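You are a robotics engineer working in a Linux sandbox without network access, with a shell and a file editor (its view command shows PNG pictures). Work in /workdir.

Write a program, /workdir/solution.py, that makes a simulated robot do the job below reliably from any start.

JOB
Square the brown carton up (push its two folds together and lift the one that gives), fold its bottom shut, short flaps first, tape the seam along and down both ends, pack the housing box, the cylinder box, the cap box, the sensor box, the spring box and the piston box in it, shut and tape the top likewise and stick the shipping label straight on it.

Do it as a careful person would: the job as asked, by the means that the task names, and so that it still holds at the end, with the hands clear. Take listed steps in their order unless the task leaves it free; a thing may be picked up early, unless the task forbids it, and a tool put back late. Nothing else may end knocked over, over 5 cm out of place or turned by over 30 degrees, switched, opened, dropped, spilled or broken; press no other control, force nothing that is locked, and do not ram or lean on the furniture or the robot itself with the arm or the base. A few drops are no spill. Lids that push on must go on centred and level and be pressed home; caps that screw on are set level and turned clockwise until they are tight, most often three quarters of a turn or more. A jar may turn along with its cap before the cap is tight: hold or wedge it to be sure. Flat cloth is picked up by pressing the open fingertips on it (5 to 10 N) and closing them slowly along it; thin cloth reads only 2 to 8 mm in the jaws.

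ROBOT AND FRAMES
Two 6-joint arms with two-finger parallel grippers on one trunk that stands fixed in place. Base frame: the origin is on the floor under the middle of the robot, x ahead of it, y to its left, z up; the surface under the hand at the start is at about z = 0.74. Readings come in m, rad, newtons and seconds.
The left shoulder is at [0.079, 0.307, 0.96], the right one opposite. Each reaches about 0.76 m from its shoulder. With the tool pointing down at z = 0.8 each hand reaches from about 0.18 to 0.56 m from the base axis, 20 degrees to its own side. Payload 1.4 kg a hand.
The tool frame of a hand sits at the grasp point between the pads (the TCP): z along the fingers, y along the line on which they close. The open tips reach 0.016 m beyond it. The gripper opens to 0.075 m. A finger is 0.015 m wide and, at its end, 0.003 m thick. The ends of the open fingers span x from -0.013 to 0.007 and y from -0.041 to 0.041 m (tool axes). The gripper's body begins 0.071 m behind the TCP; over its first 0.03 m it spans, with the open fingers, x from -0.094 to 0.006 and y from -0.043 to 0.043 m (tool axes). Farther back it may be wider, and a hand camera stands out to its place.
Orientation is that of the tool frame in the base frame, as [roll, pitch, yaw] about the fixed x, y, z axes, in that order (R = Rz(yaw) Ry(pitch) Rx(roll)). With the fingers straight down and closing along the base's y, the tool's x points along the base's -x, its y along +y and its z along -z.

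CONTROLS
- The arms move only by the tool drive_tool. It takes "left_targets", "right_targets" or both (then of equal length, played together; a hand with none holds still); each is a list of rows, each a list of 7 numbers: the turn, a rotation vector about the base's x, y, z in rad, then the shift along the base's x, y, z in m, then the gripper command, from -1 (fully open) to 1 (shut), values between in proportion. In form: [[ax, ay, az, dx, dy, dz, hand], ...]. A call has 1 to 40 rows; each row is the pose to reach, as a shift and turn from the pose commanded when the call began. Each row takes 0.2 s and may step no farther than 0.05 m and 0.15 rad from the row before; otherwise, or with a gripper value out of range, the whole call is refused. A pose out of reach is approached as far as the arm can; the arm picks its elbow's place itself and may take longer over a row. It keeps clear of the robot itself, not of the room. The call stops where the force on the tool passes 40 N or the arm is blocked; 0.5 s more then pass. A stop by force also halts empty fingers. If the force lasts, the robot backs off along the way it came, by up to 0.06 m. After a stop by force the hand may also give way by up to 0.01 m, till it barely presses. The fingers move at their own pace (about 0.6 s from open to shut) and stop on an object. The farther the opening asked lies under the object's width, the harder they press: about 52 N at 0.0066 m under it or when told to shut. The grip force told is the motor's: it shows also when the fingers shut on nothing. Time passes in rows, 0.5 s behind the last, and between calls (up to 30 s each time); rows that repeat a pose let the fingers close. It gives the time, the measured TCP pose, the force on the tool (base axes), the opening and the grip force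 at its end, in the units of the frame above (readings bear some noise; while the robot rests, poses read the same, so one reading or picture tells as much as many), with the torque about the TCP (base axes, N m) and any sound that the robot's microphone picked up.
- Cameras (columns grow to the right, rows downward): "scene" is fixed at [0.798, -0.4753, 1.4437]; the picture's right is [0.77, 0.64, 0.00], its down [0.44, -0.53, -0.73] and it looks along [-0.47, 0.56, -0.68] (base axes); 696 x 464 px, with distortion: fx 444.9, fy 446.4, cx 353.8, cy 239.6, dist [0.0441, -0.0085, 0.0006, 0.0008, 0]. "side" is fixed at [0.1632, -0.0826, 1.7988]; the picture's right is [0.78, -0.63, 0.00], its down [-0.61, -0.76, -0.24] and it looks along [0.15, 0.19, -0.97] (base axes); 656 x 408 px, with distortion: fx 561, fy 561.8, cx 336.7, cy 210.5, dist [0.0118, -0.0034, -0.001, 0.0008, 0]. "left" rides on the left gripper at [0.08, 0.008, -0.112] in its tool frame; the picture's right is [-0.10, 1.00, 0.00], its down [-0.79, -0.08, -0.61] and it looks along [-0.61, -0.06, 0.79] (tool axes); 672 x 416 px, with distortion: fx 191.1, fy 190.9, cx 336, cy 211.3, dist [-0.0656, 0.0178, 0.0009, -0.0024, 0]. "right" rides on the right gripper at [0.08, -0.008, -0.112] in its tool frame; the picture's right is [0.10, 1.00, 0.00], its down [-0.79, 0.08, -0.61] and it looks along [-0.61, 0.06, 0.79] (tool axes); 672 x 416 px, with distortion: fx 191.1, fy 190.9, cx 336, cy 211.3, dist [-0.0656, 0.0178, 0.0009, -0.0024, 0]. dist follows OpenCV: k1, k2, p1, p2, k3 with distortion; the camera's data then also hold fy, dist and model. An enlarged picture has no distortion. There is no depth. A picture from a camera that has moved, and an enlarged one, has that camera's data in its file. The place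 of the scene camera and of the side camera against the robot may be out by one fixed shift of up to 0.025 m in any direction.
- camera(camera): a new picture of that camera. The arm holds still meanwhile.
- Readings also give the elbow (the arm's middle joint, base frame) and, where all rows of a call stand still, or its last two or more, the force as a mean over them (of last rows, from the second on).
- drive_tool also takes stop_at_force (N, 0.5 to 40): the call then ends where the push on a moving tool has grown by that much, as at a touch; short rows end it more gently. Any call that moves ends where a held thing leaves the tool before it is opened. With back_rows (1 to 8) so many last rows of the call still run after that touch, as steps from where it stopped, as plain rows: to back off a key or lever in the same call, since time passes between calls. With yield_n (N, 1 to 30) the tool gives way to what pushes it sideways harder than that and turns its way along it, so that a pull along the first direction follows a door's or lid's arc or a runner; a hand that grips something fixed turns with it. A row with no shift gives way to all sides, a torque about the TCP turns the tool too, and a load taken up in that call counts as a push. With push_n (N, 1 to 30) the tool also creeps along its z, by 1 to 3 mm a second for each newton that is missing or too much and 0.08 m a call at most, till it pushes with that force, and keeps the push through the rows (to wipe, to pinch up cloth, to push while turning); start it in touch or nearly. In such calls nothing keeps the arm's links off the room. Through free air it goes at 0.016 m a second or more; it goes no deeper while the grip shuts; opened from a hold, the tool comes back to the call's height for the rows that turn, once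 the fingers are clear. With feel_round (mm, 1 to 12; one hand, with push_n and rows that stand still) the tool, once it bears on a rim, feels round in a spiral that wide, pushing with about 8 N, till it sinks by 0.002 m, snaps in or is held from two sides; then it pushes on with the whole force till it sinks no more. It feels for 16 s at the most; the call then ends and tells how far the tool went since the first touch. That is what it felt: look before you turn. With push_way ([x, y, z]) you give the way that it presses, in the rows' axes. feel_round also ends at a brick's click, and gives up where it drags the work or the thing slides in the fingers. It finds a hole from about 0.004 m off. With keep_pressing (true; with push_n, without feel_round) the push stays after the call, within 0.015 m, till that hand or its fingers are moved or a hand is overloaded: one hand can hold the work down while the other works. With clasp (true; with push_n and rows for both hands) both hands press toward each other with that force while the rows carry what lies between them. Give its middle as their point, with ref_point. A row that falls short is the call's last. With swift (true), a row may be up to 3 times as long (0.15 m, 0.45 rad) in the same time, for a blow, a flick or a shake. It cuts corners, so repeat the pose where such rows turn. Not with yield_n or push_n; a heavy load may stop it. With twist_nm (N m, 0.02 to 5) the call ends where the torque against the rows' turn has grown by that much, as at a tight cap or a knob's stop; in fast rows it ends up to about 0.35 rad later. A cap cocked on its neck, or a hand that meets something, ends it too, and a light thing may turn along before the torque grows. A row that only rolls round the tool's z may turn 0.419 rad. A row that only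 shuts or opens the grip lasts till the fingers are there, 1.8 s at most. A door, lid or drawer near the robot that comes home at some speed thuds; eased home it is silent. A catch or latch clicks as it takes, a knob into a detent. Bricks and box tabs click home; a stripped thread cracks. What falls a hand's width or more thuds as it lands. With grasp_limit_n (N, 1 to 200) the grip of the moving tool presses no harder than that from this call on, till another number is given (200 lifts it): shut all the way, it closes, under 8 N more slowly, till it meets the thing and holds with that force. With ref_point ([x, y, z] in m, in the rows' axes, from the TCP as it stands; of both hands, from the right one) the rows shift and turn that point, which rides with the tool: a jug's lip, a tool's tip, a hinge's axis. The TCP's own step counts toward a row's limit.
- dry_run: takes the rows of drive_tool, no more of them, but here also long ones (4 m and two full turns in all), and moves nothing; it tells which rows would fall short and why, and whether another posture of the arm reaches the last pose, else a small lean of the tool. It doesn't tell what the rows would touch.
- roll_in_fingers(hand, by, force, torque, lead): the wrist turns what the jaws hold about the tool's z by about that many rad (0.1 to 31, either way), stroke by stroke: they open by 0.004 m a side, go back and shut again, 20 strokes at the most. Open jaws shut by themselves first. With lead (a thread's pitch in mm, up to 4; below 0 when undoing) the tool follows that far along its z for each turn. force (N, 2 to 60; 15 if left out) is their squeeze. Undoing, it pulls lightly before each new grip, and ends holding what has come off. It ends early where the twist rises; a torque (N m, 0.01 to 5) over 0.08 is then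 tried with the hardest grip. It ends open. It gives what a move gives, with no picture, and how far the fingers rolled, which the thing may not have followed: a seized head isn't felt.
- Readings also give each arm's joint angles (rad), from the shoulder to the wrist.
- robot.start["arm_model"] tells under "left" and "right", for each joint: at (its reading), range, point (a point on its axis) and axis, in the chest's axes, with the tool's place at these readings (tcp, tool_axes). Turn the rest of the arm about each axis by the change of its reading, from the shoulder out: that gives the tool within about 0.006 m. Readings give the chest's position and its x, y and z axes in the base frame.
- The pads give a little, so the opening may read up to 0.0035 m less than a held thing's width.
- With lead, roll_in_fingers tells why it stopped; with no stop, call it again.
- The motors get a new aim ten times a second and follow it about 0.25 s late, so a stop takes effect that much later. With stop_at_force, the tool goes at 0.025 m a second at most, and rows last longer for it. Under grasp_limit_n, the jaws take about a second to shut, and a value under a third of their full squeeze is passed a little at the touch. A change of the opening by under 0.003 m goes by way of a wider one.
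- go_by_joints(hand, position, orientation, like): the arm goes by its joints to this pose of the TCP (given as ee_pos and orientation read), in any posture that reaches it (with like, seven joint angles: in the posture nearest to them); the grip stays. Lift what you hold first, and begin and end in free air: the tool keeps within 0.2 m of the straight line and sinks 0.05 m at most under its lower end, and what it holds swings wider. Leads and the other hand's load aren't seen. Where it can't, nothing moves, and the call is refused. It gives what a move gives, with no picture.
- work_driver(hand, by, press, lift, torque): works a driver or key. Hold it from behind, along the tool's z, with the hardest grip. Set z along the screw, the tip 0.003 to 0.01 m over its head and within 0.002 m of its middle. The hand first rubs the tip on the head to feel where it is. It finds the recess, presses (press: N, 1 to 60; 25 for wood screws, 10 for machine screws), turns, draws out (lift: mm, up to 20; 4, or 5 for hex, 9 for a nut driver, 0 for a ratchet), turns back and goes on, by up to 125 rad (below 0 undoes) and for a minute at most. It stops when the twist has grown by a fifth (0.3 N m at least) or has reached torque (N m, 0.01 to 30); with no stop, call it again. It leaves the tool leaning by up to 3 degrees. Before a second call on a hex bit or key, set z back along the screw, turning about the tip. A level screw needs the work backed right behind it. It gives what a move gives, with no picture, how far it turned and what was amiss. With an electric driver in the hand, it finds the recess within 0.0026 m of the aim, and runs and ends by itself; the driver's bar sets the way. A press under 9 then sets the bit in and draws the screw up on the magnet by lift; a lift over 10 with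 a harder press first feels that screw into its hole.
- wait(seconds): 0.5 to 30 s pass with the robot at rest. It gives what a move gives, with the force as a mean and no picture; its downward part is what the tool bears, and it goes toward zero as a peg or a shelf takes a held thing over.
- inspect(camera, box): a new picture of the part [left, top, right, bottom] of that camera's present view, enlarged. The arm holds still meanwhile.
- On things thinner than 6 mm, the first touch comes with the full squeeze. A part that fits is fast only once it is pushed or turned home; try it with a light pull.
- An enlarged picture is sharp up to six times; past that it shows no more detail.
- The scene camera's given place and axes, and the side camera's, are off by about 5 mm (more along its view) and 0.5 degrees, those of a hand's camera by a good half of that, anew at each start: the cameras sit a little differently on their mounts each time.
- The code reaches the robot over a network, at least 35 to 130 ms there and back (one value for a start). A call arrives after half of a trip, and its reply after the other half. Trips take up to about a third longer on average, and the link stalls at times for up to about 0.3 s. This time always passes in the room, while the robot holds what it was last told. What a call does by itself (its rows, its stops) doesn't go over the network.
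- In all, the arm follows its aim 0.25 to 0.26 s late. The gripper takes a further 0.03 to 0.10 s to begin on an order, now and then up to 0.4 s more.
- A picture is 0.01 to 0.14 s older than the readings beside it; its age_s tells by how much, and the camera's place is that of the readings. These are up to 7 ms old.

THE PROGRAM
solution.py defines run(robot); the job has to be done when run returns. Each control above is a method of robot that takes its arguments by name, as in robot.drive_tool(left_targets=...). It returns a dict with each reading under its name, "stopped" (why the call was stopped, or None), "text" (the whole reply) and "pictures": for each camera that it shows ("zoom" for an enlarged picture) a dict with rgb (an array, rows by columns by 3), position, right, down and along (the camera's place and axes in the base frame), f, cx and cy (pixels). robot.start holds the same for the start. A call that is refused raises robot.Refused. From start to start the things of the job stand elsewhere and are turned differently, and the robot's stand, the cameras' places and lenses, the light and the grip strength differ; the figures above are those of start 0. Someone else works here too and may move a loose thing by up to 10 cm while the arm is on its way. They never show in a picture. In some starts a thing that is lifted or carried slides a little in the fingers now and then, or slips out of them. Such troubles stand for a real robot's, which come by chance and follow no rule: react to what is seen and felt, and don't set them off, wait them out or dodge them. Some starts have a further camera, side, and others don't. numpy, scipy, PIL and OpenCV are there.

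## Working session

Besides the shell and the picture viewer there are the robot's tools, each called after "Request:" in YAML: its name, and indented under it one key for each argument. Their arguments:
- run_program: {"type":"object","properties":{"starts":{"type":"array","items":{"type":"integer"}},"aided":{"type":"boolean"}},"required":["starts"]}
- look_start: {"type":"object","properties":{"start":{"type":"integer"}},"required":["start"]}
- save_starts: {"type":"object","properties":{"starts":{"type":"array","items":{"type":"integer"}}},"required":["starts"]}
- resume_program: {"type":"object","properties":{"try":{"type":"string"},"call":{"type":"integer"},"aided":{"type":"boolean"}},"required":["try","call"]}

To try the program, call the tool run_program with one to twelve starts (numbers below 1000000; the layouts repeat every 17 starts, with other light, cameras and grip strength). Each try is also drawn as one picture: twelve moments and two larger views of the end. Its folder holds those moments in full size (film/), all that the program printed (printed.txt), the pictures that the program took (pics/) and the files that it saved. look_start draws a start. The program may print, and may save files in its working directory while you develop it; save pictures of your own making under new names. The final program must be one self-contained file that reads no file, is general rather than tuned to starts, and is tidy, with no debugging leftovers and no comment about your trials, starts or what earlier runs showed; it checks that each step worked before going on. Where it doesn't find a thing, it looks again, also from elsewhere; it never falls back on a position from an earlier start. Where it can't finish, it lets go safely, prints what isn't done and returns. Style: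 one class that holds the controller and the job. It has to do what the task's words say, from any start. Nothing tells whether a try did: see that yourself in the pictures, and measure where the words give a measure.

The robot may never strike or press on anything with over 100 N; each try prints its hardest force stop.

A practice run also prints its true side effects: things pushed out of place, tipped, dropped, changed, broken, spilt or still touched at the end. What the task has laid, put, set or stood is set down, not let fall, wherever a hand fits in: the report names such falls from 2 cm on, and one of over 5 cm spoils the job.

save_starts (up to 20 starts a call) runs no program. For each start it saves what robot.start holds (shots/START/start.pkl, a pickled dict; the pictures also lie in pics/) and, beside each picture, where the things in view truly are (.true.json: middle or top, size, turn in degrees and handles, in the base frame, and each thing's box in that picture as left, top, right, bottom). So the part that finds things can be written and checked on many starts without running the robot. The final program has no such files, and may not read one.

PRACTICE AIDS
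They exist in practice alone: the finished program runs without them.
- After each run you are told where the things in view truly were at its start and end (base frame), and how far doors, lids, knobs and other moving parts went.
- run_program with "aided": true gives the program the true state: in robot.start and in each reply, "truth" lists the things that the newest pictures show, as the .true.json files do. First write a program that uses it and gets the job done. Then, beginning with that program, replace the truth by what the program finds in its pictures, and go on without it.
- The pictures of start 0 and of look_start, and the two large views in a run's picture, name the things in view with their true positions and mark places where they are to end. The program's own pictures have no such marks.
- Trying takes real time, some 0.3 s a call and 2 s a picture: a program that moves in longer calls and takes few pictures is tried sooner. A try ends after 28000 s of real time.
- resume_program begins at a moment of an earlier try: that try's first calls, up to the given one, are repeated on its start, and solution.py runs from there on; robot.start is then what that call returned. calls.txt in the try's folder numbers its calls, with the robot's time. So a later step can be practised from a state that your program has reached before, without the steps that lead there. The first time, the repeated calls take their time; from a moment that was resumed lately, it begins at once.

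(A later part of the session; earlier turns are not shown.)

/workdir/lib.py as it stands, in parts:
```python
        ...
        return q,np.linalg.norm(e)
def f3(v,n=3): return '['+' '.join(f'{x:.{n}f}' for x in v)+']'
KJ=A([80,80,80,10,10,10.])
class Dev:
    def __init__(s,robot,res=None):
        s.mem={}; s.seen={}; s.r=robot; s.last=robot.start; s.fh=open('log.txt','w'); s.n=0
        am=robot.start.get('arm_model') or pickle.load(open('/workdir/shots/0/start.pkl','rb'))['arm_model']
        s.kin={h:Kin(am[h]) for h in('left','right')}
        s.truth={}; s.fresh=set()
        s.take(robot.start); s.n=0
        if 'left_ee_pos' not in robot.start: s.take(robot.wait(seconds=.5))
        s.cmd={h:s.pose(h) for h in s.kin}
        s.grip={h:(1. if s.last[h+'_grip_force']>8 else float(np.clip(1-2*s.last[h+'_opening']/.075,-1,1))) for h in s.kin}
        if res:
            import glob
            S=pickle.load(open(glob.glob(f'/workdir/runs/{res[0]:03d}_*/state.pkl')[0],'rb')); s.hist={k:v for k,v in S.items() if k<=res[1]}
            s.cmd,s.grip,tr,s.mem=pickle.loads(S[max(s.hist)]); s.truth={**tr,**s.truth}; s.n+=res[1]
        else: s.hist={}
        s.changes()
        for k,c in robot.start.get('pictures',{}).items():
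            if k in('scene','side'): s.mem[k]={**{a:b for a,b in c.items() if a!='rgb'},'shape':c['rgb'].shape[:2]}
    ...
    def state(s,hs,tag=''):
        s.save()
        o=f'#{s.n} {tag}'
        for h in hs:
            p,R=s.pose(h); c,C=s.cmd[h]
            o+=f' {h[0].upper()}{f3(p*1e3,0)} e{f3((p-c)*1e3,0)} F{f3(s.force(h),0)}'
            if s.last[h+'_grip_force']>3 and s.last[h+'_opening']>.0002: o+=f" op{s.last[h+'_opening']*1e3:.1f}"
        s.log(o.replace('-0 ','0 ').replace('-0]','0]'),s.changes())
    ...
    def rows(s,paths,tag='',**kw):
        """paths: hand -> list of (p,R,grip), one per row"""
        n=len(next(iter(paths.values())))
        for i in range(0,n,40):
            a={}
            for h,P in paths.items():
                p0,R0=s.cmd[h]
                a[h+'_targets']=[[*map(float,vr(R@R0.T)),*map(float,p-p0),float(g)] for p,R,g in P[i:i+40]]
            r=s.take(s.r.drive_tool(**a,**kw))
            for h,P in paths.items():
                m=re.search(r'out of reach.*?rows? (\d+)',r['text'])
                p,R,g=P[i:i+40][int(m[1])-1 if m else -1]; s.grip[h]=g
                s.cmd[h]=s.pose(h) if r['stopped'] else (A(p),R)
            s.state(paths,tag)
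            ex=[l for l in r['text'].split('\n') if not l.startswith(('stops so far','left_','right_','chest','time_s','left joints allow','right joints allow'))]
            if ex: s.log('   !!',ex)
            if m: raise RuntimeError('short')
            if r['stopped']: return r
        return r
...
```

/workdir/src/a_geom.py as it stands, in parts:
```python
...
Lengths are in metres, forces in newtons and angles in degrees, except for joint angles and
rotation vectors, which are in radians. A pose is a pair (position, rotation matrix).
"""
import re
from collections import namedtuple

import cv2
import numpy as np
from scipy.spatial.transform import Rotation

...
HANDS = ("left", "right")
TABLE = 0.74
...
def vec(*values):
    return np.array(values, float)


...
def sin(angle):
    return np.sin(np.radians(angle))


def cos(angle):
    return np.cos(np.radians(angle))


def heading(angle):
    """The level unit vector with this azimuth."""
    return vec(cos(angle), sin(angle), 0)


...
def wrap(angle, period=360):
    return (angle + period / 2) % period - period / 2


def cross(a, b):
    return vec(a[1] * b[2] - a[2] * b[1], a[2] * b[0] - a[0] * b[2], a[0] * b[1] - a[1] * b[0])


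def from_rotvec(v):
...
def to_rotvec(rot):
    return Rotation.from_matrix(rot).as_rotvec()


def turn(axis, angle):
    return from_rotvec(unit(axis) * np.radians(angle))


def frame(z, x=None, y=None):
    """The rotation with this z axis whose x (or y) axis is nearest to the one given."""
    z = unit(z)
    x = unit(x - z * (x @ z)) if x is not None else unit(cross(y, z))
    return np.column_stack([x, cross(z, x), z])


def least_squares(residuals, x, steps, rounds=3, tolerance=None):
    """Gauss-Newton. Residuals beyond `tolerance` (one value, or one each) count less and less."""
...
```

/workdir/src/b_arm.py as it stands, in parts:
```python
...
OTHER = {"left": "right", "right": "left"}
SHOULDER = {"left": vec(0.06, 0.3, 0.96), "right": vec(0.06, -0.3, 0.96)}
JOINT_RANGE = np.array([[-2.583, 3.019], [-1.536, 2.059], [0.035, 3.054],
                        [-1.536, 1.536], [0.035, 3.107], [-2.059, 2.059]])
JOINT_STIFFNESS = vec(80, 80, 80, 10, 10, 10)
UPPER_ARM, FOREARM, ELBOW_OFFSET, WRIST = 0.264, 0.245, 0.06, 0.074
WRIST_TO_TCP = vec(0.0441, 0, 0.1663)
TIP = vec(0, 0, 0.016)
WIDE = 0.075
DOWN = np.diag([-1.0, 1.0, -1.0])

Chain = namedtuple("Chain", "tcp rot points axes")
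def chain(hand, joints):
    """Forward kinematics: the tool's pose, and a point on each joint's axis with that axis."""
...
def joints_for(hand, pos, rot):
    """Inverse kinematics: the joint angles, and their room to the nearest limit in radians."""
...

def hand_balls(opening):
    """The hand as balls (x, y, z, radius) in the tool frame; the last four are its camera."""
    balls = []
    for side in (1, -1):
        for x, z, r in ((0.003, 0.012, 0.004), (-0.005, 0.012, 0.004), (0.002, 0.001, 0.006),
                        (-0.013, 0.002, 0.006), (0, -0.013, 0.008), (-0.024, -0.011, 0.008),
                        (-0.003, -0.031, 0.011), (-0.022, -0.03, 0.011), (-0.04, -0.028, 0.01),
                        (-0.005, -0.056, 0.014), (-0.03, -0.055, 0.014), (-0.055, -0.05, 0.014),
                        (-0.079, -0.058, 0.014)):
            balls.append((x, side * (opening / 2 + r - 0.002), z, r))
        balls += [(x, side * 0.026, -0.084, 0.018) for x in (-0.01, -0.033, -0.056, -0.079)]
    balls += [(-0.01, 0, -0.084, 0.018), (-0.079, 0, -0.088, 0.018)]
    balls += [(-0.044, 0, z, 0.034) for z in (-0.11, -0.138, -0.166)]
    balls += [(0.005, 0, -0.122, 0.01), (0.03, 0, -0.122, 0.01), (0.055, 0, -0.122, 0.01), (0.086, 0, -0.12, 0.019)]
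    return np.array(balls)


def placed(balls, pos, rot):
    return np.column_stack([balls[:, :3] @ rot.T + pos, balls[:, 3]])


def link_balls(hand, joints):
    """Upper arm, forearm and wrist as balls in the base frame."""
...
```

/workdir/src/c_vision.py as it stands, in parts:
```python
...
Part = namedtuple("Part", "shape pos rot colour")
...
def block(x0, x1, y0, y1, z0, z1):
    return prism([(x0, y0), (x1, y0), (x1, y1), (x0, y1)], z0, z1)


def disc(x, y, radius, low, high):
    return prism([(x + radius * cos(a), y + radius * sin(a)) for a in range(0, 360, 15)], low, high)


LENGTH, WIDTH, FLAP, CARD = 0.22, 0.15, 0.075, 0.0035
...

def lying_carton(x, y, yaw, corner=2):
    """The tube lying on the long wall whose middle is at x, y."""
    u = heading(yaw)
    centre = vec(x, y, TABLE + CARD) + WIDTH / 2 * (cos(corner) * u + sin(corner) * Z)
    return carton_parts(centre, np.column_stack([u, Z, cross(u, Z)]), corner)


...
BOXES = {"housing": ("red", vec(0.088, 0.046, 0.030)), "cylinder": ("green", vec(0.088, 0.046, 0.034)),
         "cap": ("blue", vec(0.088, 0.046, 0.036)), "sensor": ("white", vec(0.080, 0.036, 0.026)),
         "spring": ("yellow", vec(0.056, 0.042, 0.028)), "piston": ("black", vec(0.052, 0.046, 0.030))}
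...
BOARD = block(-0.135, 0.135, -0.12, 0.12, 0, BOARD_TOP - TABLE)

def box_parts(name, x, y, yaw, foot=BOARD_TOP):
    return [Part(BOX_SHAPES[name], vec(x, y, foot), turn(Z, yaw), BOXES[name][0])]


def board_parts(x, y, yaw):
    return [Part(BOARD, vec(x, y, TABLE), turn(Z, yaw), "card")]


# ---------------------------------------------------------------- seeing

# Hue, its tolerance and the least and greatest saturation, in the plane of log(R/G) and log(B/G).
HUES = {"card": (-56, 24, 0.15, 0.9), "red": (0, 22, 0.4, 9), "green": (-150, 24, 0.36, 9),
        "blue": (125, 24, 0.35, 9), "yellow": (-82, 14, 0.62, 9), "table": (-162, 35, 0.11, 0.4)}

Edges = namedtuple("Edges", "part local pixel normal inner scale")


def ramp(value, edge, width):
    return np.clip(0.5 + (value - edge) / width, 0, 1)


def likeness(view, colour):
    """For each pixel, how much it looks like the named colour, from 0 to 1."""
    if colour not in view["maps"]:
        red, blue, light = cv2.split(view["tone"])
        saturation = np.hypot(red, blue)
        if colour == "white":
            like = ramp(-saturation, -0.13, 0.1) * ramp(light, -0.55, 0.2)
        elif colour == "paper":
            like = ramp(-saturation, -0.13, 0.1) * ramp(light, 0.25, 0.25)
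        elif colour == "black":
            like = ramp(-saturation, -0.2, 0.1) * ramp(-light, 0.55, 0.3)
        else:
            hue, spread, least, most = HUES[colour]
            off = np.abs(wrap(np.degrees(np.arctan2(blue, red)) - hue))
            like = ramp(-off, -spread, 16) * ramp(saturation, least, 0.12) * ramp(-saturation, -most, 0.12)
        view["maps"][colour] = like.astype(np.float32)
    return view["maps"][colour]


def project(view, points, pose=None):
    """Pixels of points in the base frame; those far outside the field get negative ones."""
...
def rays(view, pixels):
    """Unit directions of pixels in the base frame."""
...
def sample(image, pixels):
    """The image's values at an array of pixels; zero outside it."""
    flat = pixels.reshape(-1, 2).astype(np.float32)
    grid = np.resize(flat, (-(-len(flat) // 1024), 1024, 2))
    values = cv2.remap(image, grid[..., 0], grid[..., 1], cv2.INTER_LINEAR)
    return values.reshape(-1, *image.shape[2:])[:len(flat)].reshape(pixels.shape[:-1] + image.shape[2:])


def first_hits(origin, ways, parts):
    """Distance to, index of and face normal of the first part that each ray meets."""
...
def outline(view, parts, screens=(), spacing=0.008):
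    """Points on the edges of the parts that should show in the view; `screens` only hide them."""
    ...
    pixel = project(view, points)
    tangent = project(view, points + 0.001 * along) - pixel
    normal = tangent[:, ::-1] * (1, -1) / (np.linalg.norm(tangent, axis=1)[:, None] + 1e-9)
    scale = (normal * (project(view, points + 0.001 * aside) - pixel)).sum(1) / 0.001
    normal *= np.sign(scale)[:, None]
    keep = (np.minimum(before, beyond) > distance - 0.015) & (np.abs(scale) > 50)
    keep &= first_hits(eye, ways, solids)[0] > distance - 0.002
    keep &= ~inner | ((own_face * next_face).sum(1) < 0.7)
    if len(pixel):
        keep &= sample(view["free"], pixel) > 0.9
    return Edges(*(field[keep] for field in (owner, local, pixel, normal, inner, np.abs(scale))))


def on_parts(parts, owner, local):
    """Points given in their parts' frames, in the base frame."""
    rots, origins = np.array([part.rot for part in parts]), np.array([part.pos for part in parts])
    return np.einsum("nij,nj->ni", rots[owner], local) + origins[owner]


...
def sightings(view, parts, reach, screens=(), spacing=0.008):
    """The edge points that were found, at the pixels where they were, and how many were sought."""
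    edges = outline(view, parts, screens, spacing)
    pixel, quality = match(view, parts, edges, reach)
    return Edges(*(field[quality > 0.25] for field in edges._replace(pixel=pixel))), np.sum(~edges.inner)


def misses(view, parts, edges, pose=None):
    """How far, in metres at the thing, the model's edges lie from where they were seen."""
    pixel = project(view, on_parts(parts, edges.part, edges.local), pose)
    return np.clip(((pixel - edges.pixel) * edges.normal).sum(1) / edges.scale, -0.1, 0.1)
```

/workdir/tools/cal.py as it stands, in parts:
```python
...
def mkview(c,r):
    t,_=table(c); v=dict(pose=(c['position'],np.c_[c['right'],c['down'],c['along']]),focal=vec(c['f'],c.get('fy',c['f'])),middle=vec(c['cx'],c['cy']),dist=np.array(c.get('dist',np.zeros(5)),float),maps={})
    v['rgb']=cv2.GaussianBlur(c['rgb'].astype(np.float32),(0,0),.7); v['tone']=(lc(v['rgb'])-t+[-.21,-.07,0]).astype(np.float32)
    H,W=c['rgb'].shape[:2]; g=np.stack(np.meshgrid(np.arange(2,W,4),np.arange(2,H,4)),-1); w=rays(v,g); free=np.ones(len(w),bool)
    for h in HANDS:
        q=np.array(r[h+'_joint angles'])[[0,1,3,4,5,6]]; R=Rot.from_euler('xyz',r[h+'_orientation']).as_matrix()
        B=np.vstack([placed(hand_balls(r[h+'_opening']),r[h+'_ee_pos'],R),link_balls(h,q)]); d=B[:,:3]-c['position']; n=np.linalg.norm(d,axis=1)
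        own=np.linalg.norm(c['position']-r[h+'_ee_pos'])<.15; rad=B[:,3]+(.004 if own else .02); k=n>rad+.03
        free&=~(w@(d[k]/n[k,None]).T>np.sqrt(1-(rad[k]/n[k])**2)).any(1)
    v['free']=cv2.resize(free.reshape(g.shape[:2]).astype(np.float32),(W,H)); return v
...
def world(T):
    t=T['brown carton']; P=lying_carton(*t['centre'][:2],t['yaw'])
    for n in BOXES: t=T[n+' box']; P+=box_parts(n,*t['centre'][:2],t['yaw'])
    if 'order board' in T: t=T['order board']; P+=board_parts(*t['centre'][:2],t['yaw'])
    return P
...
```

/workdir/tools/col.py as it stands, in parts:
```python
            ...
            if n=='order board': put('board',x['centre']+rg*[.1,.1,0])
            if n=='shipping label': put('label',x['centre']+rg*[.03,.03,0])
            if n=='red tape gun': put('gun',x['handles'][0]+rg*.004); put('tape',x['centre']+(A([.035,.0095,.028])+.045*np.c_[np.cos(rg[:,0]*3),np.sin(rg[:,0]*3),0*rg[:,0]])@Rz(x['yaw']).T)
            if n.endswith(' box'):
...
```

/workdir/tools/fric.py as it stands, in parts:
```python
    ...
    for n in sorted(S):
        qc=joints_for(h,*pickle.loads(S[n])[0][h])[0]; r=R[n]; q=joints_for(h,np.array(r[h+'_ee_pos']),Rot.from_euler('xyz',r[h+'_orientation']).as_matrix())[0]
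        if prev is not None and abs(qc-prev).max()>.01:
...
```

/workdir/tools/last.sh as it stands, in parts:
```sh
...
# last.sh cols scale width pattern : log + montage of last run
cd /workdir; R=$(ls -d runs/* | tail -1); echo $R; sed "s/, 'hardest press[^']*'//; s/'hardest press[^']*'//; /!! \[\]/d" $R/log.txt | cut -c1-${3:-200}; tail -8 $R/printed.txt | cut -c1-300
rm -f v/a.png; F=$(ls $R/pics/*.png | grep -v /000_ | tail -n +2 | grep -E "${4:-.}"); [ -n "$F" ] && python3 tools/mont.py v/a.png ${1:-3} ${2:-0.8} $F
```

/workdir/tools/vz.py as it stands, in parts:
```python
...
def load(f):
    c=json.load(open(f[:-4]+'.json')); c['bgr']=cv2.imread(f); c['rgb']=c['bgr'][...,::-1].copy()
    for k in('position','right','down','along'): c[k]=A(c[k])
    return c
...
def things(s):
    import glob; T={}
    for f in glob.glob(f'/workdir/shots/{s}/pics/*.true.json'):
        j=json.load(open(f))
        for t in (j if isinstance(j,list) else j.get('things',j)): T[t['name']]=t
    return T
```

```bash
cd /workdir; python3 - <<'E'
s=open('src/c_vision.py').read()
s=s.replace('''def lying_carton(''','''@lru_cache(64)
def lying_carton(''').replace('''def box_parts(''','''@lru_cache(64)
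def box_parts(''').replace('''def board_parts(x, y, yaw):
    return [Part(BOARD, vec(x, y, TABLE), turn(Z, yaw), "card")]
''','''def board_parts(x, y, yaw):
    return [Part(BOARD, vec(x, y, TABLE), turn(Z, yaw), "card")]


# The gun's frame: x from the handle to the roller, -y toward the work, z up while it lies on its side.
GUN_HEIGHT = 0.029
ROLLER, ROLLER_RADIUS = vec(0.139, -0.051, 0), 0.0115
GUN = [(block(-0.15, -0.025, -0.0275, -0.0075, -0.015, 0.015), "red"),
       (disc(0.035, 0.0095, 0.053, -0.024, 0.024), "card"), (disc(0.035, 0.0095, 0.037, 0.0, 0.0245), "red")]


def gun_parts(pos, rot):
    return [Part(shape, pos, rot, colour) for shape, colour in GUN]


def lying_gun(x, y, yaw):
    return gun_parts(vec(x, y, TABLE + GUN_HEIGHT), turn(Z, yaw))


# The label's frame: x along its length, away from the end that sticks out of the feeder.
LABEL_LENGTH, LABEL_WIDTH, FEEDER_HEIGHT = 0.114, 0.076, 0.075
LABEL = block(-LABEL_LENGTH / 2, LABEL_LENGTH / 2, -LABEL_WIDTH / 2, LABEL_WIDTH / 2, -0.0002, 0.0002)
FEEDER = block(-0.034, 0.084, -0.06, 0.06, -FEEDER_HEIGHT, -0.001)


def feeder_parts(x, y, yaw):
    pose = vec(x, y, TABLE + FEEDER_HEIGHT), turn(Z, yaw)
    return [Part(LABEL, *pose, "paper"), Part(FEEDER, *pose, "black")]


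# For each thing: its model by x, y and yaw, and the colour, width and height of the patch it shows.
THINGS = {"carton": (lying_carton, "card", 0.24, 0.01), "gun": (lying_gun, "red", 0.06, 0.053),
          "label": (feeder_parts, "paper", 0.08, FEEDER_HEIGHT), "board": (board_parts, "card", 0.24, 0.008),
          **{name: (partial(box_parts, name), colour, 0.05, 0.03) for name, (colour, _) in BOXES.items()}}
''')
s+='''

def fit(views, model, guess, spread, reaches=(0.02, 0.012, 0.007, 0.004), screens=(), pose_of=None):
    """Fits the numbers of a model, and by `pose_of` those of the camera, to the edges in the views.

    `spread` gives the guess's standard deviations, or its covariance. Returns the numbers, their
    covariance and the share of the outline that was found where the model puts it.
    """
    guess, spread = np.array(guess, float), np.array(spread, float)
    covariance = np.diag(spread ** 2) if spread.ndim == 1 else spread
    whiten = np.linalg.inv(np.linalg.cholesky(covariance))
    steps = 0.01 * np.sqrt(np.diag(covariance))

    def gaps(x):
        parts = model(x)
        return np.concatenate([misses(view, parts, edges, pose_of and pose_of(x))
                               for view, (edges, _) in zip(views, seen)])

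    def residuals(x):
        return np.r_[gaps(x) / noise, whiten @ (x - guess)]

    x = guess
    for reach in reaches:
        for view in views if pose_of else ():
            view["pose"] = pose_of(x)
        seen = [sightings(view, model(x), reach, screens) for view in views]
        inner = np.concatenate([edges.inner for edges, _ in seen])
        blur = np.concatenate([1 / edges.scale for edges, _ in seen])
        noise = np.hypot(reach / 3, blur) * np.where(inner, 2, 1)
        x = least_squares(residuals, x, steps, 1, np.r_[np.full(len(noise), 0.7), np.full(len(x), np.inf)])
    now = residuals(x)
    good = np.abs(gaps(x)) < np.hypot(0.002, blur)
    slopes = np.column_stack([residuals(x + step) - now for step in np.diag(steps)]) / steps
    slopes = slopes[np.r_[good, np.ones(len(x), bool)]]
    return x, np.linalg.inv(slopes.T @ slopes), np.sum(good & ~inner) / (sum(n for _, n in seen) + 4)


def search(views, model, middle, radius, yaws, screens=(), step=0.006):
    """Tries a model at all places within `radius` of the middle: rows of score, x, y and yaw, best first."""
    shifts = np.mgrid[-radius:radius + 1e-6:step, -radius:radius + 1e-6:step, 0:1].reshape(3, -1).T
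    found = []
    for yaw in yaws:
        parts, score = model(*middle, yaw), np.zeros(len(shifts))
        for view in views:
            edges = outline({**view, "free": None}, parts, screens, 0.012)
            colours = np.array([part.colour for part in parts])[edges.part]
            for colour in set(colours):
                use = (colours == colour) & ~edges.inner
                pixels = project(view, on_parts(parts, edges.part[use], edges.local[use]) + shifts[:, None])
                across = edges.normal[use] * np.maximum(0.55 * step * edges.scale[use], 1.5)[:, None]
                like = likeness(view, colour)
                score += ((sample(like, pixels - across) - sample(like, pixels + across))
                          * sample(view["free"], pixels)).sum(1) / np.sum(~edges.inner)
        found.append((score.max(), *(middle + shifts[score.argmax(), :2]), yaw))
    return np.array(sorted(found, reverse=True))


CELL = 0.01
FLOOR = np.stack(np.meshgrid(np.arange(-0.3, 1.0, CELL), np.arange(-0.9, 0.9, CELL), indexing="ij"), -1)


def from_above(view, image, height):
    """The image laid on the grid FLOOR at this height."""
    return sample(image, project(view, np.dstack([FLOOR, np.full(FLOOR.shape[:2], height)])))


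def on_floor(grid, points):
    return sample(grid, ((points[..., :2] - FLOOR[0, 0]) / CELL)[..., ::-1])


def patches(view, colour, width, height, region, count):
    """The middles of the largest patches of a colour within a region of FLOOR."""
    cover = from_above(view, likeness(view, colour) * view["free"], TABLE + height)
    blur = width / CELL / 3
    cover = (cv2.GaussianBlur(cover, (0, 0), blur) - 0.9 * cv2.GaussianBlur(cover, (0, 0), 2 * blur)) * region
    middles = []
    while len(middles) < count and cover.max() > 0.03:
        middles.append(FLOOR[np.unravel_index(cover.argmax(), cover.shape)])
        cover[np.linalg.norm(FLOOR - middles[-1], axis=2) < width] = 0
    return middles

'''
s=s.replace('''    if len(pixel):
        keep &= sample''','''    if view["free"] is not None:
        keep &= sample''').replace("grid = np.resize(flat, (-(-len(flat) // 1024), 1024, 2))","grid = np.resize(flat, (len(flat) // 1024 + 1, 1024, 2))")
s=s.replace('''    """The tube lying on the long wall whose middle is at x, y."""
    u = heading(yaw)
    centre = vec(x, y, TABLE + CARD) + WIDTH / 2 * (cos(corner) * u + sin(corner) * Z)
''','''    """The tube, flat or opened, lying on a long wall."""
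    u = heading(yaw)
    centre = vec(x, y, TABLE + CARD + WIDTH / 2 * sin(corner))
''')
open('src/c_vision.py','w').write(s)
s=open('src/a_geom.py').read().replace("from collections import namedtuple\n","from collections import namedtuple\nfrom functools import lru_cache, partial\n"); open('src/a_geom.py','w').write(s)
E
cat > src/d_core.py <<'E'

# ---------------------------------------------------------------- what the hands aim for

# A true pose of the tool, its opening, and the force that it is to exert at a point of its own frame.
Aim = namedtuple("Aim", "pos rot opening force at", defaults=(None, np.zeros(3), TIP))


def touching(point, rot, opening=None, force=np.zeros(3), at=TIP):
    """The aim that brings the tool's point `at` to the given point."""
    return Aim(point - rot @ at, rot, opening, force, at)


def shifted(aim, by, opening=None):
    """The aim moved aside, exerting no force."""
    return Aim(aim.pos + by, aim.rot, aim.opening if opening is None else opening, at=aim.at)


def gap(balls, parts):
    """A lower bound of the distance between balls and parts."""
    least = 1.0
    for part in parts:
        local = (balls[:, :3] - part.pos) @ part.rot
        least = min(least, ((local @ part.shape.normals.T - part.shape.offsets).max(1) - balls[:, 3]).min())
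    return least


BEAM = Part(block(-0.13, 0.13, -0.4, 0.4, 0.86, 0.9), np.zeros(3), np.eye(3), "")
POLE = Part(disc(0, 0, 0.01, 0, 2), np.zeros(3), np.eye(3), "")
TABLE_TOP = Part(block(-1, 2, -2, 2, 0, TABLE), np.zeros(3), np.eye(3), "")
PARKED = vec(-0.25, -0.1, 1.9, 1.34, 1.57, -0.25)
OVER_MIDDLE = [(0.9, 0.45, 1.3, 1.3, 1.57, 0.9), (1.0, 0.5, 1.4, 1.3, 2.2, 0.3), (0.8, 0.5, 1.3, 1.2, 1.7, -1.5),
               (-0.2, -0.4, 2.7, 0.0, 0.8, -0.7), (0.5, 0.2, 2.3, -0.2, 0.9, 1.0), (-0.1, 0.4, 2.0, 1.2, 1.1, 0.8)]
OVER_SIDE = [(-0.25, 0.0, 1.75, 1.35, 1.57, 0.1), (-0.2, -0.1, 1.9, 1.3, 1.7, 1.7), (0.1, -0.2, 2.5, 0.5, 2.3, -1.0)]

# How far the readings may be out. An arm: its joints' zeros, its camera's mount and its own mount.
ARM_DOUBT = np.repeat([0.015, 0.05, 0.004, 0.005, 0.006, 0.007], 3)
CAMERA_DOUBT = np.repeat([0.02, 0.01], 3)
VIEW_DOUBT = np.repeat([0.0008, 0.003], 3)
PLACE_DOUBT = vec(0.03, 0.03, 10)


class Packer:
    """Controls the robot and does the job."""

    def __init__(self, robot):
        self.robot = robot
        self.readings = robot.start
        self.heard = []
        self.cameras = {name: picture for name, picture in robot.start["pictures"].items() if name != "zoom"}
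        self.errors = {name: np.zeros(18 if name in HANDS else 6) for name in self.cameras}
        self.casts = {}
        self.places = {}
        self.carton = []
        self.room = self.free = np.full(FLOOR.shape[:2], 1, np.float32)
        self.sent = {hand: self.read_pose(hand) for hand in HANDS}
        self.aims = {hand: Aim(*self.sent[hand], WIDE) for hand in HANDS}
        self.drag = {hand: np.zeros(6) for hand in HANDS}
        self.held = {hand: np.zeros((0, 4)) for hand in HANDS}
        self.weight = {hand: (0, np.zeros(3)) for hand in HANDS}

    # ------------------------------------------------------------ readings

    def call(self, control, **arguments):
        reply = getattr(self.robot, control)(**arguments)
        if "left_ee_pos" in reply:
            self.readings = reply
        self.heard += re.findall(r"heard: (.*)", reply["text"])
        return reply

    def read_pose(self, hand):
        return (vec(*self.readings[hand + "_ee_pos"]),
                Rotation.from_euler("xyz", self.readings[hand + "_orientation"]).as_matrix())

    def opening(self, hand):
        return self.readings[hand + "_opening"]

    def true_pose(self, hand, read=None, errors=None):
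        """Where the tool truly is when its pose reads so."""
        errors = self.errors[hand] if errors is None else errors
        arm = chain(hand, joints_for(hand, *(read or self.read_pose(hand)))[0] + errors[:6])
        tilt, pivot = from_rotvec(errors[15:18]), vec(0.4, 0, TABLE)
        return pivot + errors[12:15] + tilt @ (arm.tcp - pivot), tilt @ arm.rot

    def joints(self, hand, aim):
        """The joint angles, as they would read, that put the tool truly at the aim, and their room."""
        errors = self.errors[hand]
        tilt, pivot = from_rotvec(-errors[15:18]), vec(0.4, 0, TABLE)
        joints, room = joints_for(hand, pivot + tilt @ (aim.pos - errors[12:15] - pivot), tilt @ aim.rot)
        joints -= errors[:6]
        limits = min((joints - JOINT_RANGE[:, 0]).min(), (JOINT_RANGE[:, 1] - joints).min())
        return joints, min(limits, room + 0.1)

    def aim_at(self, hand, joints, opening=None):
        return Aim(*self.true_pose(hand, chain(hand, vec(*joints))[:2]), opening)

    # ------------------------------------------------------------ moving

    def command(self, hand, aim, drag):
        """The pose to ask for so that the soft joints reach the aim, bear the load and exert the force."""
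        joints = np.clip(self.joints(hand, aim)[0], *JOINT_RANGE.T)
        arm = chain(hand, joints)
        weight, centre = self.weight[hand]
        for force, point in ((aim.force, aim.at), (weight * Z, centre)):
            joints = joints + np.cross(arm.axes, arm.tcp + arm.rot @ point - arm.points) @ force / JOINT_STIFFNESS
        return chain(hand, np.clip(joints + drag, JOINT_RANGE[:, 0] + 0.02, JOINT_RANGE[:, 1] - 0.02))[:2]

    def move(self, paths, pace=0.04, hold=0, **options):
        """Takes each hand through its aims in step with the other, at `pace` metres a row."""
        paths = {hand: [path] if isinstance(path, Aim) else list(path) for hand, path in paths.items()}
        steps = {hand: [self.aims[hand]] for hand in paths}
        for leg in range(max(map(len, paths.values()))):
            ends = {hand: (steps[hand][-1], path[min(leg, len(path) - 1)]) for hand, path in paths.items()}
            count = max(self.rows_between(hand, *ends[hand], pace) for hand in paths)
            for hand, (start, end) in ends.items():
                swing = to_rotvec(end.rot @ start.rot.T)
                for share in np.arange(1, count + 1) / count:
                    steps[hand].append(Aim(start.pos + share * (end.pos - start.pos),
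                                           from_rotvec(share * swing) @ start.rot,
                                           start.opening if end.opening is None else end.opening,
                                           start.force + share * (end.force - start.force),
                                           start.at + share * (end.at - start.at)))
        steps = {hand: path[1:] + path[-1:] * hold for hand, path in steps.items()}
        for first in range(0, len(next(iter(steps.values()))), 40):
            self.drive({hand: path[first:first + 40] for hand, path in steps.items()}, options)

    def rows_between(self, hand, start, end, pace):
        (pos0, rot0), (pos1, rot1) = (self.command(hand, aim, 0) for aim in (start, end))
        return int(max(np.linalg.norm(pos1 - pos0) / pace, np.linalg.norm(to_rotvec(rot1 @ rot0.T)) / 0.12)) + 1

    def drive(self, steps, options):
        rows, commands = {}, {}
        for hand, path in steps.items():
            commands[hand], before = [], self.joints(hand, self.aims[hand])[0]
            for aim in path:
                joints = self.joints(hand, aim)[0]
                self.drag[hand] = np.clip(self.drag[hand] + 2 * (joints - before), -JOINT_DRAG, JOINT_DRAG)
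                commands[hand].append(self.command(hand, aim, self.drag[hand]))
                before = joints
            pos0, rot0 = self.sent[hand]
            rows[hand + "_targets"] = [np.r_[to_rotvec(rot @ rot0.T), pos - pos0, 1 - 2 * aim.opening / WIDE].tolist()
                                       for aim, (pos, rot) in zip(path, commands[hand])]
        reply = self.call("drive_tool", **rows, **options)
        short = re.search(r"out of reach.*?rows? (\d+)", reply["text"])
        for hand, path in steps.items():
            if reply["stopped"] or short:
                self.sent[hand] = self.read_pose(hand)
                self.aims[hand] = Aim(*self.true_pose(hand), path[-1].opening)
            else:
                self.sent[hand], self.aims[hand] = commands[hand][-1], path[-1]
        if reply["stopped"] or short:
            raise RuntimeError(f"a move ended early ({reply['stopped'] or 'out of reach'})")

    def balls(self, hand, aim):
        """The hand with what it holds, and the arm's links, as two sets of balls."""
        opening = self.aims[hand].opening if aim.opening is None else aim.opening
        return (placed(np.vstack([hand_balls(round(opening, 3)), self.held[hand]]), aim.pos, aim.rot),
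                link_balls(hand, joints_for(hand, aim.pos, aim.rot)[0]))

    def clearance(self, own, other, parts):
        """The room to spare between one arm's balls and the other's, the robot's frame, walls and parts."""
        tool, links = own
        every = np.vstack(own)
        least = min(gap(np.vstack([tool, links[-3:]]), [BEAM, POLE]) - 0.015, gap(every, parts) - 0.005,
                    (on_floor(self.room, every) - every[:, 3]).min())
        if other is not None:
            theirs = np.vstack(other)
            apart = cdist(every[:, :3], theirs[:, :3]) - every[:, 3:] - theirs[:, 3] - 0.05
            apart[:len(tool), :len(other[0])] += 0.04
            least = min(least, apart.min())
        return least

    def obstacles(self, without=()):
        """The parts of all things that stand on the table."""
        parts = [TABLE_TOP] + ([] if "carton" in without else list(self.carton))
        for name, place in self.places.items():
            if name not in without and name != "carton":
                parts += THINGS[name][0](*place)
        return parts

    def travel(self, hand, goal):
        """Takes a hand through free air to an aim, round whatever is in the way."""
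        parts, other = self.obstacles(), self.balls(OTHER[hand], self.aims[OTHER[hand]])
        first, last = (np.clip(self.joints(hand, aim)[0], *JOINT_RANGE.T) for aim in (self.aims[hand], goal))

        def spare(joints):
            return self.clearance(self.balls(hand, self.aim_at(hand, joints, goal.opening)), other, parts)

        def between(stops):
            return np.vstack([np.linspace(a, b, int(np.abs((b - a) * JOINT_LEVER).sum() / 0.04) + 2)[1:]
                              for a, b in zip(stops, stops[1:])])

        ends = [(joints, min(spare(joints), 0.02) - 0.003) for joints in (first, last)]
        chance = np.random.default_rng(0)
        detours = [[np.clip(first + share * (last - first) + chance.normal(0, size, 6) / np.sqrt(JOINT_LEVER),
                            JOINT_RANGE[:, 0] + 0.05, JOINT_RANGE[:, 1] - 0.05) for share in shares]
                   for size in np.linspace(0.05, 0.4, 250) for shares in ((0.5,), (0.1, 0.9))]
        best = (-np.inf, None)
        for stops in [[]] + detours:
            path, worst = between([first, *stops, last]), 0
            for joints in chance.permutation(path):
                wanted = min(0.02, *(end + 0.1 * np.abs((joints - at) * JOINT_LEVER).sum() for at, end in ends))
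                worst = min(worst, spare(joints) - wanted)
                if worst < best[0]:
                    break
            else:
                best = (worst, path)
            if best[0] >= 0:
                break
        if best[0] < -0.022:
            raise RuntimeError(f"there is no free way for the {hand} hand")
        self.move({hand: [self.aim_at(hand, joints, goal.opening) for joints in best[1][:-1]] + [goal]})

    def park(self, *hands):
        for hand in hands:
            self.travel(hand, self.aim_at(hand, PARKED))

    # ------------------------------------------------------------ looking

    def camera_pose(self, view, errors):
        pos, rot = view["given"]
        if view["camera"] not in HANDS:
            return pos + errors[:3], from_rotvec(errors[3:]) @ rot
        (read_pos, read_rot), (true_pos, true_rot) = view["read"], self.true_pose(view["camera"], view["read"], errors)
        return (true_pos + true_rot @ (read_rot.T @ (pos - read_pos) + errors[6:9]),
                true_rot @ from_rotvec(errors[9:12]) @ read_rot.T @ rot)

    def optics(self, camera, picture):
        view = {"camera": camera, "read": camera in HANDS and self.read_pose(camera), "maps": {},
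                "given": (vec(*picture["position"]), frame(vec(*picture["along"]), x=vec(*picture["right"]))),
                "focal": vec(picture["f"], picture.get("fy", picture["f"])), "middle": vec(picture["cx"], picture["cy"]),
                "dist": vec(*picture.get("dist", np.zeros(5)))}
        view["pose"] = self.camera_pose(view, self.errors[camera])
        return view

    def develop(self, camera, picture):
        """A picture with its optics, its colours freed of the cast, and a mask of the robot's arms."""
        view = self.optics(camera, picture)
        view["rgb"] = cv2.GaussianBlur(np.asarray(picture["rgb"], np.float32), (0, 0), 0.7)
        logs = np.log(view["rgb"] + 4)
        tone = np.dstack([logs[..., 0] - logs[..., 1], logs[..., 2] - logs[..., 1], logs.mean(2)])
        if camera not in self.casts:
            self.casts[camera] = colour_cast(view, tone)
        view["tone"] = tone - self.casts[camera]
        height, width = tone.shape[:2]
        grid = np.stack(np.meshgrid(np.arange(2, width, 4), np.arange(2, height, 4)), -1)
        ways, hidden = rays(view, grid), False
        for hand in HANDS:
            balls = np.vstack(self.balls(hand, Aim(*self.true_pose(hand), self.opening(hand))))
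            offsets, radii = balls[:, :3] - view["pose"][0], balls[:, 3] + (0.003 if hand == camera else 0.01)
            tangents = (offsets ** 2).sum(1) - radii ** 2
            hidden |= (ways @ offsets[tangents > 0.003].T > np.sqrt(tangents[tangents > 0.003])).any(1)
        if view["pose"][0][0] < 0.2:
            hidden |= first_hits(view["pose"][0], ways, [BEAM])[1] == 0
        view["free"] = cv2.resize(1 - hidden.reshape(grid.shape[:2]).astype(np.float32), (width, height))
        return view

    def look(self, camera):
        return self.develop(camera, self.call("camera", camera=camera)["pictures"][camera])

    def watch(self, point, radius):
        """Enlarged views of a place from the fixed cameras."""
        views = []
        for camera in sorted(set(self.cameras) - set(HANDS)):
            optics = self.optics(camera, self.cameras[camera])
            half = radius * optics["focal"] / np.linalg.norm(point - optics["pose"][0])
            size = np.shape(self.cameras[camera]["rgb"])[1::-1]
            box = np.clip(project(optics, point) + [-half, half], 0, size).astype(int)
            if (box[1] - box[0] > 0.8 * half).all():
                views.append(self.develop(camera, self.call("inspect", camera=camera, box=box.ravel().tolist())["pictures"]["zoom"]))
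        return views

    def find(self, name, view, region, yaws):
        """Seeks a thing within a region of FLOOR: its place and how well it fits."""
        model, colour, width, height = THINGS[name]
        screens = self.obstacles([name, "board"])[1:]
        tries = [search([view], model, middle, 0.02 + width / 4, yaws, screens, 0.004 + width / 30)[:2]
                 for middle in patches(view, colour, width, height, region, 6 if name == "sensor" else 3)]
        fits = [fit([view], lambda x: model(*x), row[1:], PLACE_DOUBT, screens=screens)
                for row in sorted((row for rows in tries for row in rows), key=lambda row: -row[0])[:4] if row[0] > 0.2]
        return max(((place, share) for place, _, share in fits), key=lambda found: found[1], default=(None, 0))

E
cat > src/e_survey.py <<'E'
    # ------------------------------------------------------------ survey

    def survey(self):
        """Finds the things, and from many views of them the errors of the arms and cameras."""
        for camera, picture in self.cameras.items():
            self.develop(camera, picture)
        views = []
        self.park("left")
        for hand in ("right", "left"):
            for posture in OVER_MIDDLE + OVER_SIDE:
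                self.travel(hand, self.aim_at(hand, posture, WIDE))
                views.append(self.look(hand))
            self.park(hand)
        views += [self.look(camera) for camera in self.cameras if camera not in HANDS]
        self.calibrate(views)
        missing = [name for name in THINGS if name not in self.places]
        if missing:
            raise RuntimeError("not found: " + ", ".join(missing))
        self.map_table(views)

    def find_mount(self, hand, views):
        """Sets the place of a hand's camera by the open fingertips, which stay dark in all its views."""
        view, errors = views[0], self.errors[hand]
        dark = np.max([each["tone"][..., 2] for each in views], 0) < -0.45
        pos, rot = self.true_pose(hand, view["read"])
        tips = pos + np.array([FINGERTIP, FINGERTIP * (1, -1, 1)]) @ rot.T
        seen = []
        for column, row in project(view, tips).astype(int):
            rows, columns = np.nonzero(dark[row - 22:row + 22, column - 22:column + 22])
            if len(rows) == 0:
                return
            seen.append((column - 22 + columns[rows < rows.min() + 3].mean(), row - 22 + rows.min()))

        def residuals(shift):
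            pose = self.camera_pose(view, np.r_[errors[:6], shift, errors[9:]])
            return np.r_[(project(view, tips, pose) - seen).ravel() / 0.5, shift / 0.004]

        errors[6:9] = least_squares(residuals, np.zeros(3), np.full(3, 1e-4))

    def calibrate(self, views):
        """Takes in one view after another, refining the cameras' errors and the things' places together."""
        self.places = {}
        doubts = {**{name: ARM_DOUBT.copy() if name in HANDS else CAMERA_DOUBT for name in self.cameras},
                  **{name: PLACE_DOUBT for name in THINGS}, "view": VIEW_DOUBT}
        ends = np.cumsum([len(doubt) for doubt in doubts.values()])
        slots = {name: slice(end - len(doubts[name]), end) for name, end in zip(doubts, ends)}
        state = np.zeros(ends[-1])
        for hand in HANDS:
            self.errors[hand] = np.zeros(18)
            own = [view for view in views if view["camera"] == hand]
            own[0]["pose"] = self.camera_pose(own[0], self.errors[hand])
            self.find_mount(hand, own)
            state[slots[hand]], doubts[hand][6:9] = self.errors[hand], 0.0012
        prior = np.diag(np.concatenate(list(doubts.values())) ** 2)
        covariance = prior.copy()

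        def forget(name, value):
            slot = slots[name]
            state[slot], covariance[slot], covariance[:, slot] = value, prior[slot], prior[:, slot]

        def model(x):
            return [part for name in self.places for part in THINGS[name][0](*x[slots[name]])]

        def pose_of(x):
            pos, rot = self.camera_pose(view, x[slots[view["camera"]]])
            return pos + x[-6:-3], from_rotvec(x[-3:]) @ rot

        for view in views:
            forget("view", 0)
            if view["camera"] not in HANDS and "carton" in self.places:
                place = self.places["carton"]
                view["pose"] = pose_of(state)
                state[slots[view["camera"]]][:2] = place[:2] - search([view], lying_carton, place[:2], 0.07, place[2:])[0, 1:3]
            view["pose"] = pose_of(fit([view], model, state, covariance, (0.04, 0.03, 0.02, 0.01), pose_of=pose_of)[0]
                                   if self.places else state)
            for name in THINGS:
                if name not in self.places and view["camera"] in HANDS:
                    place, share = self.find(name, view, *self.haunt(name))
                    if share > 0.55:
                        forget(name, place)
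                        self.places[name] = place
            if self.places:
                x, narrowed, share = fit([view], model, state, covariance, (0.04, 0.025, 0.015, 0.008, 0.005, 0.004), pose_of=pose_of)
                if share > 0.5:
                    state, covariance = x, (narrowed + narrowed.T) / 2
                    self.places = {name: state[slots[name]].copy() for name in self.places}
                elif view["camera"] not in HANDS:
                    del self.cameras[view["camera"]]
                view["share"] = share
        self.errors = {name: state[slots[name]] for name in self.errors}
        for view in views:
            view["pose"] = self.camera_pose(view, self.errors[view["camera"]])

    def haunt(self, name):
        """The region of FLOOR in which to seek a thing at first, and the yaws to try."""
        region = np.minimum(*(np.linalg.norm(FLOOR - SHOULDER[hand][:2], axis=2) for hand in HANDS)) < 0.7
        for other, place in self.places.items():
            if name not in BOXES or other != "board":
                region &= ~footprint(THINGS[other][0](*place))
        if name in BOXES:
            region &= footprint(board_parts(*self.places["board"])) if "board" in self.places else False
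        return region, range(-180, 180 if name in ("gun", "label") else 0, 6 if name in ("carton", "board", "gun") else 12)

    def map_table(self, views):
        """Maps how far each spot is from the rim of the bare table, and from walls and tall things."""
        shown = sum(from_above(view, view["free"], TABLE) for view in views)
        green = sum(from_above(view, likeness(view, "table") * view["free"], TABLE) for view in views)
        bare = (green > 0.35 * shown + 0.4) | footprint(lying_carton(*self.places["carton"]), 0.01) & (shown > 0)
        known = footprint(self.obstacles()[1:], 0.03)
        top = cv2.morphologyEx((bare | known).astype(np.uint8), cv2.MORPH_CLOSE, np.ones((7, 7), np.uint8))
        top = cv2.morphologyEx(top, cv2.MORPH_OPEN, np.ones((5, 5), np.uint8))
        room = top.copy()
        for contour in cv2.findContours(top, cv2.RETR_EXTERNAL, cv2.CHAIN_APPROX_NONE)[0]:
            for point in contour[:, 0]:
                for hand in HANDS:
                    home = (SHOULDER[hand][:2] - FLOOR[0, 0])[::-1] / CELL
                    cv2.line(room, tuple(point.tolist()), tuple(home.astype(int).tolist()), 1, 2)
        room |= (FLOOR[..., 0] < 0.3) & (np.abs(FLOOR[..., 1]) < 0.47)
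        self.free = CELL * cv2.distanceTransform(bare.astype(np.uint8), cv2.DIST_L2, 5)
        self.room = CELL * cv2.distanceTransform(room, cv2.DIST_L2, 5)

E
python3 - <<'E'
s=open('src/c_vision.py').read()
s+='''
def footprint(parts, margin=0.0):
    """The cells of FLOOR under the parts."""
    cells = np.zeros(FLOOR.shape[:2], np.uint8)
    for part in parts:
        corners = ((part.shape.starts @ part.rot.T + part.pos)[:, :2] - FLOOR[0, 0]) / CELL
        cv2.fillConvexPoly(cells, cv2.convexHull(np.round(corners[:, ::-1]).astype(np.int32)), 1)
    size = 2 * round(margin / CELL) + 1
    return cv2.dilate(cells, np.ones((size, size), np.uint8)) > 0


def colour_cast(view, tone):
    """A camera's colour cast and brightness, told by the green top of the table."""
    near = (np.abs(FLOOR[..., 0] - 0.45) < 0.25) & (np.abs(FLOOR[..., 1]) < 0.5)
    tones = from_above(view, tone, TABLE)[near & (from_above(view, np.ones_like(tone[..., 0]), TABLE) > 0.99)]
    green = -tones[:, 0] - tones[:, 1]
    rough = np.median(tones[(green > np.percentile(green, 75)) & (green < np.percentile(green, 97))], 0)
    table = np.median(tones[np.linalg.norm(tones[:, :2] - rough[:2], axis=1) < 0.06], 0)
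    return (table - TABLE_TONE).astype(np.float32)

'''
s=s.replace('Edges = namedtuple','TABLE_TONE = vec(-0.21, -0.07, 0)\n\nEdges = namedtuple').replace('}\n\nTABLE_TONE','}\nTABLE_TONE')
open('src/c_vision.py','w').write(s)
s=open('src/b_arm.py').read()
s=s.replace('UPPER_ARM, FOREARM,','JOINT_DRAG = vec(2.3, 6.3, 5.3, 3.5, 3.9, 4.0) / 1000\nJOINT_LEVER = vec(0.4, 0.4, 0.35, 0.3, 0.3, 0.3)\nUPPER_ARM, FOREARM,',1).replace('WIDE = 0.075\n','WIDE = 0.075\nFINGERTIP = vec(0.004, 0.0388, 0.016)\n').replace('def hand_balls','@lru_cache(None)\ndef hand_balls')
open('src/b_arm.py','w').write(s)
s=open('src/a_geom.py').read().replace("from scipy.spatial.transform","from scipy.spatial.distance import cdist\nfrom scipy.spatial.transform"); open('src/a_geom.py','w').write(s)
E
cat > dev.py <<'E'
"""dev wrapper: builds job from src/, logs calls, compares with truth, saves state for resume"""
import sys,os,glob,pickle,json,time,traceback,copy
os.environ.setdefault('OMP_NUM_THREADS','1'); os.environ.setdefault('OPENBLAS_NUM_THREADS','1')
for _f in sorted(glob.glob('/workdir/src/*.py')): exec(compile(open(_f).read(),_f,'exec'))
def f3(v,n=3): return ('['+' '.join(f'{x:.{n}f}' for x in v)+']').replace('-0 ','0 ').replace('-0]','0]')
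class Dev(Packer):
    def __init__(s,robot,res=None):
        s.fh=open('log.txt','w'); s.rec=open('rec.pkl','wb'); s.n=0; s.truth={}; s.seen={}; s.t0=time.time(); s.npic=0
        if res:
            s.__dict__.update(pickle.load(open(res,'rb'))); s.robot=robot
        else:
            super().__init__(robot); s.note('start',{},robot.start)
    def log(s,*a): print(*a,file=s.fh,flush=True)
    def keep(s,tag):
        pickle.dump({k:v for k,v in s.__dict__.items() if k not in('robot','fh','rec','t0','npic')},open(f'state_{tag}.pkl','wb'))
        s.log(f'=== {tag} call {s.n} t={s.readings["time_s"]:.0f} real={time.time()-s.t0:.0f}')
    def note(s,control,a,r):
        pickle.dump((s.n,control,a,{**r,'pictures':{k:{**p,'rgb':cv2.imencode('.png',p['rgb'])[1]} for k,p in (r.get('pictures') or {}).items() if control in('start','camera','inspect')}}),s.rec); s.rec.flush()
        o=[]; s.fresh=set()
        for t in r.get('truth') or []:
            k=t['name']; s.truth[k]=t; s.fresh.add(k)
            if 'now' in t:
                a=''.join(w[0] if w!='back' else 'k' for w in k.split()[2:]); b=t['now']
                if a not in('kw','rw') and abs(s.seen.get(a,0)-b)>1.5: o.append(f'{a}={b:.0f}'); s.seen[a]=b
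            elif 'centre' in t:
                a=k.split()[-1] if 'box' not in k else k.split()[0]; b=np.r_[np.array(t['centre'])*1e3,t['yaw'],t['tilt']]
                if k in s.seen and np.abs(s.seen[k]-b).max()>2.5: o.append(a+f3(b,0)); s.seen[k]=b
                s.seen.setdefault(k,b)
        return ' '.join(o)
    def call(s,control,**a):
        r=super().call(control,**a); s.n+=1; s.extra=s.note(control,a,r)
        ex=[l[:160] for l in r['text'].split('\n') if l and not l.startswith(('stops so far','left_','right_','chest','time_s','left joints allow','right joints allow','taken','hardest press'))]
        if ex and control=='drive_tool': s.extra+=' !! '+' | '.join(ex)
        if control!='drive_tool' and s.extra: s.log(f'#{s.n}',s.extra)
        return r
    def drive(s,steps,options):
        try: super().drive(steps,options)
        finally:
            fr=[f for f in traceback.extract_stack() if '/src/' in f.filename and 'd_core' not in f.filename] or traceback.extract_stack()[-3:-2]
            o=f'#{s.n} {fr[-1].name}:{fr[-1].lineno}'
            for h,P in steps.items():
                p,R=s.true_pose(h); a=P[-1]; F=np.array(s.readings[h+'_force']); e=(p+R@a.at-a.pos-a.rot@a.at)*1e3
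                o+=f' {h[0].upper()}'+(f'e{f3(e,0)}' if abs(e).max()>3 else '')+(f'F{f3(F,0)}' if abs(F).max()>4 else '')
                if s.readings[h+'_grip_force']>3 and s.opening(h)>.0002: o+=f" op{s.opening(h)*1e3:.1f}"
            if not(fr[-1].name=='survey' and not s.extra): s.log(o,s.extra)
    def compare(s):
        o=''
        for n,p in s.places.items():
            t=s.truth.get({'carton':'brown carton','gun':'red tape gun','label':'shipping label','board':'order board'}.get(n,n+' box'))
            if t:
                c=np.array(t['centre'])+(.075*heading(t['yaw']) if n=='carton' else 0)
                o+=f' {n[:3]}'+f3(np.r_[(p[:2]-c[:2])*1e3,wrap(p[2]-t['yaw']-(90 if n=='label' else 0),360 if n in('gun','label') else 180)],0)
        s.log('err',o)
def paint(v,parts,dim=True):
    im=np.ascontiguousarray((v['rgb']*((.7+.3*v['free'][...,None]) if dim else 1))[...,::-1].astype(np.uint8))
    if parts:
        o=outline(v,parts)
        for p,i in zip(o.pixel,o.inner): cv2.circle(im,tuple(np.round(p).astype(int).tolist()),1,(255,0,255) if i else (0,0,255),-1)
    return im
def records(run):
    f=open(run+'/rec.pkl','rb')
    while True:
        try: n,c,a,r=pickle.load(f)
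        except EOFError: return
        for p in r['pictures'].values(): p['rgb']=cv2.imdecode(p['rgb'],1)
        yield n,c,a,r
class Replay:
    Refused=ValueError
    def __init__(s,run): s.it=records(run); s.start=next(s.it)[3]
    def __getattr__(s,k):
        def f(**a):
            n,c,_,r=next(s.it); assert c==k,(n,c,k); return r
        return f
E
cat > solution.py <<'E'
import sys; sys.path.insert(0,'/workdir')
from dev import *
def run(robot):
    d=Dev(robot)
    try: d.survey()
    except Exception: d.log(traceback.format_exc())
    d.compare(); d.keep('survey')
E
cat > tools/fake.py <<'E'
"""kinematic stand-in robot, for catching errors offline"""
import sys; sys.path.insert(0,'/workdir')
from dev import *
class Fake:
    Refused=ValueError
    def __init__(s,start): s.start=start; s.st={**start,'text':'','stopped':None}; s.rows=0
    def drive_tool(s,**k):
        s.st=dict(s.st)
        for h in HANDS:
            if h+'_targets' in k:
                T=np.array(k[h+'_targets']); T0=np.r_[[np.zeros(7)],T]
                assert len(T)<=40 and np.linalg.norm(np.diff(T0[:,3:6],axis=0),axis=1).max()<=.05 and max(np.linalg.norm(to_rotvec(from_rotvec(a[:3])@from_rotvec(b[:3]).T)) for a,b in zip(T0,T0[1:]))<=.15 and abs(T[:,6]).max()<=1
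                r=T[-1]; s.st[h+'_ee_pos']=s.st[h+'_ee_pos']+r[3:6]; s.st[h+'_orientation']=Rotation.from_matrix(from_rotvec(r[:3])@Rotation.from_euler('xyz',s.st[h+'_orientation']).as_matrix()).as_euler('xyz'); s.st[h+'_opening']=(1-r[6])*WIDE/2
        s.st['time_s']+=.2*len(T)+.6; return s.st
    def camera(s,**k): return s.st
if __name__=='__main__':
    import solution; os.makedirs('/tmp/mock',exist_ok=True); os.chdir('/tmp/mock'); solution.run(Fake(pickle.load(open(f'/workdir/shots/{sys.argv[1]}/start.pkl','rb')))); print(open('log.txt').read()[-1500:])
E
time python3 tools/fake.py 3
```

```text
Traceback (most recent call last):
  File "/workdir/tools/fake.py", line 3, in <module>
    from dev import *
  File "/workdir/dev.py", line 4, in <module>
    for _f in sorted(glob.glob('/workdir/src/*.py')): exec(compile(open(_f).read(),_f,'exec'))
                                                           ~~~~~~~^^^^^^^^^^^^^^^^^^^^^^^^^^^
  File "/workdir/src/e_survey.py", line 3
    def survey(self):
IndentationError: unexpected indent

real	0m0.504s
user	0m0.316s
sys	0m0.081s
```

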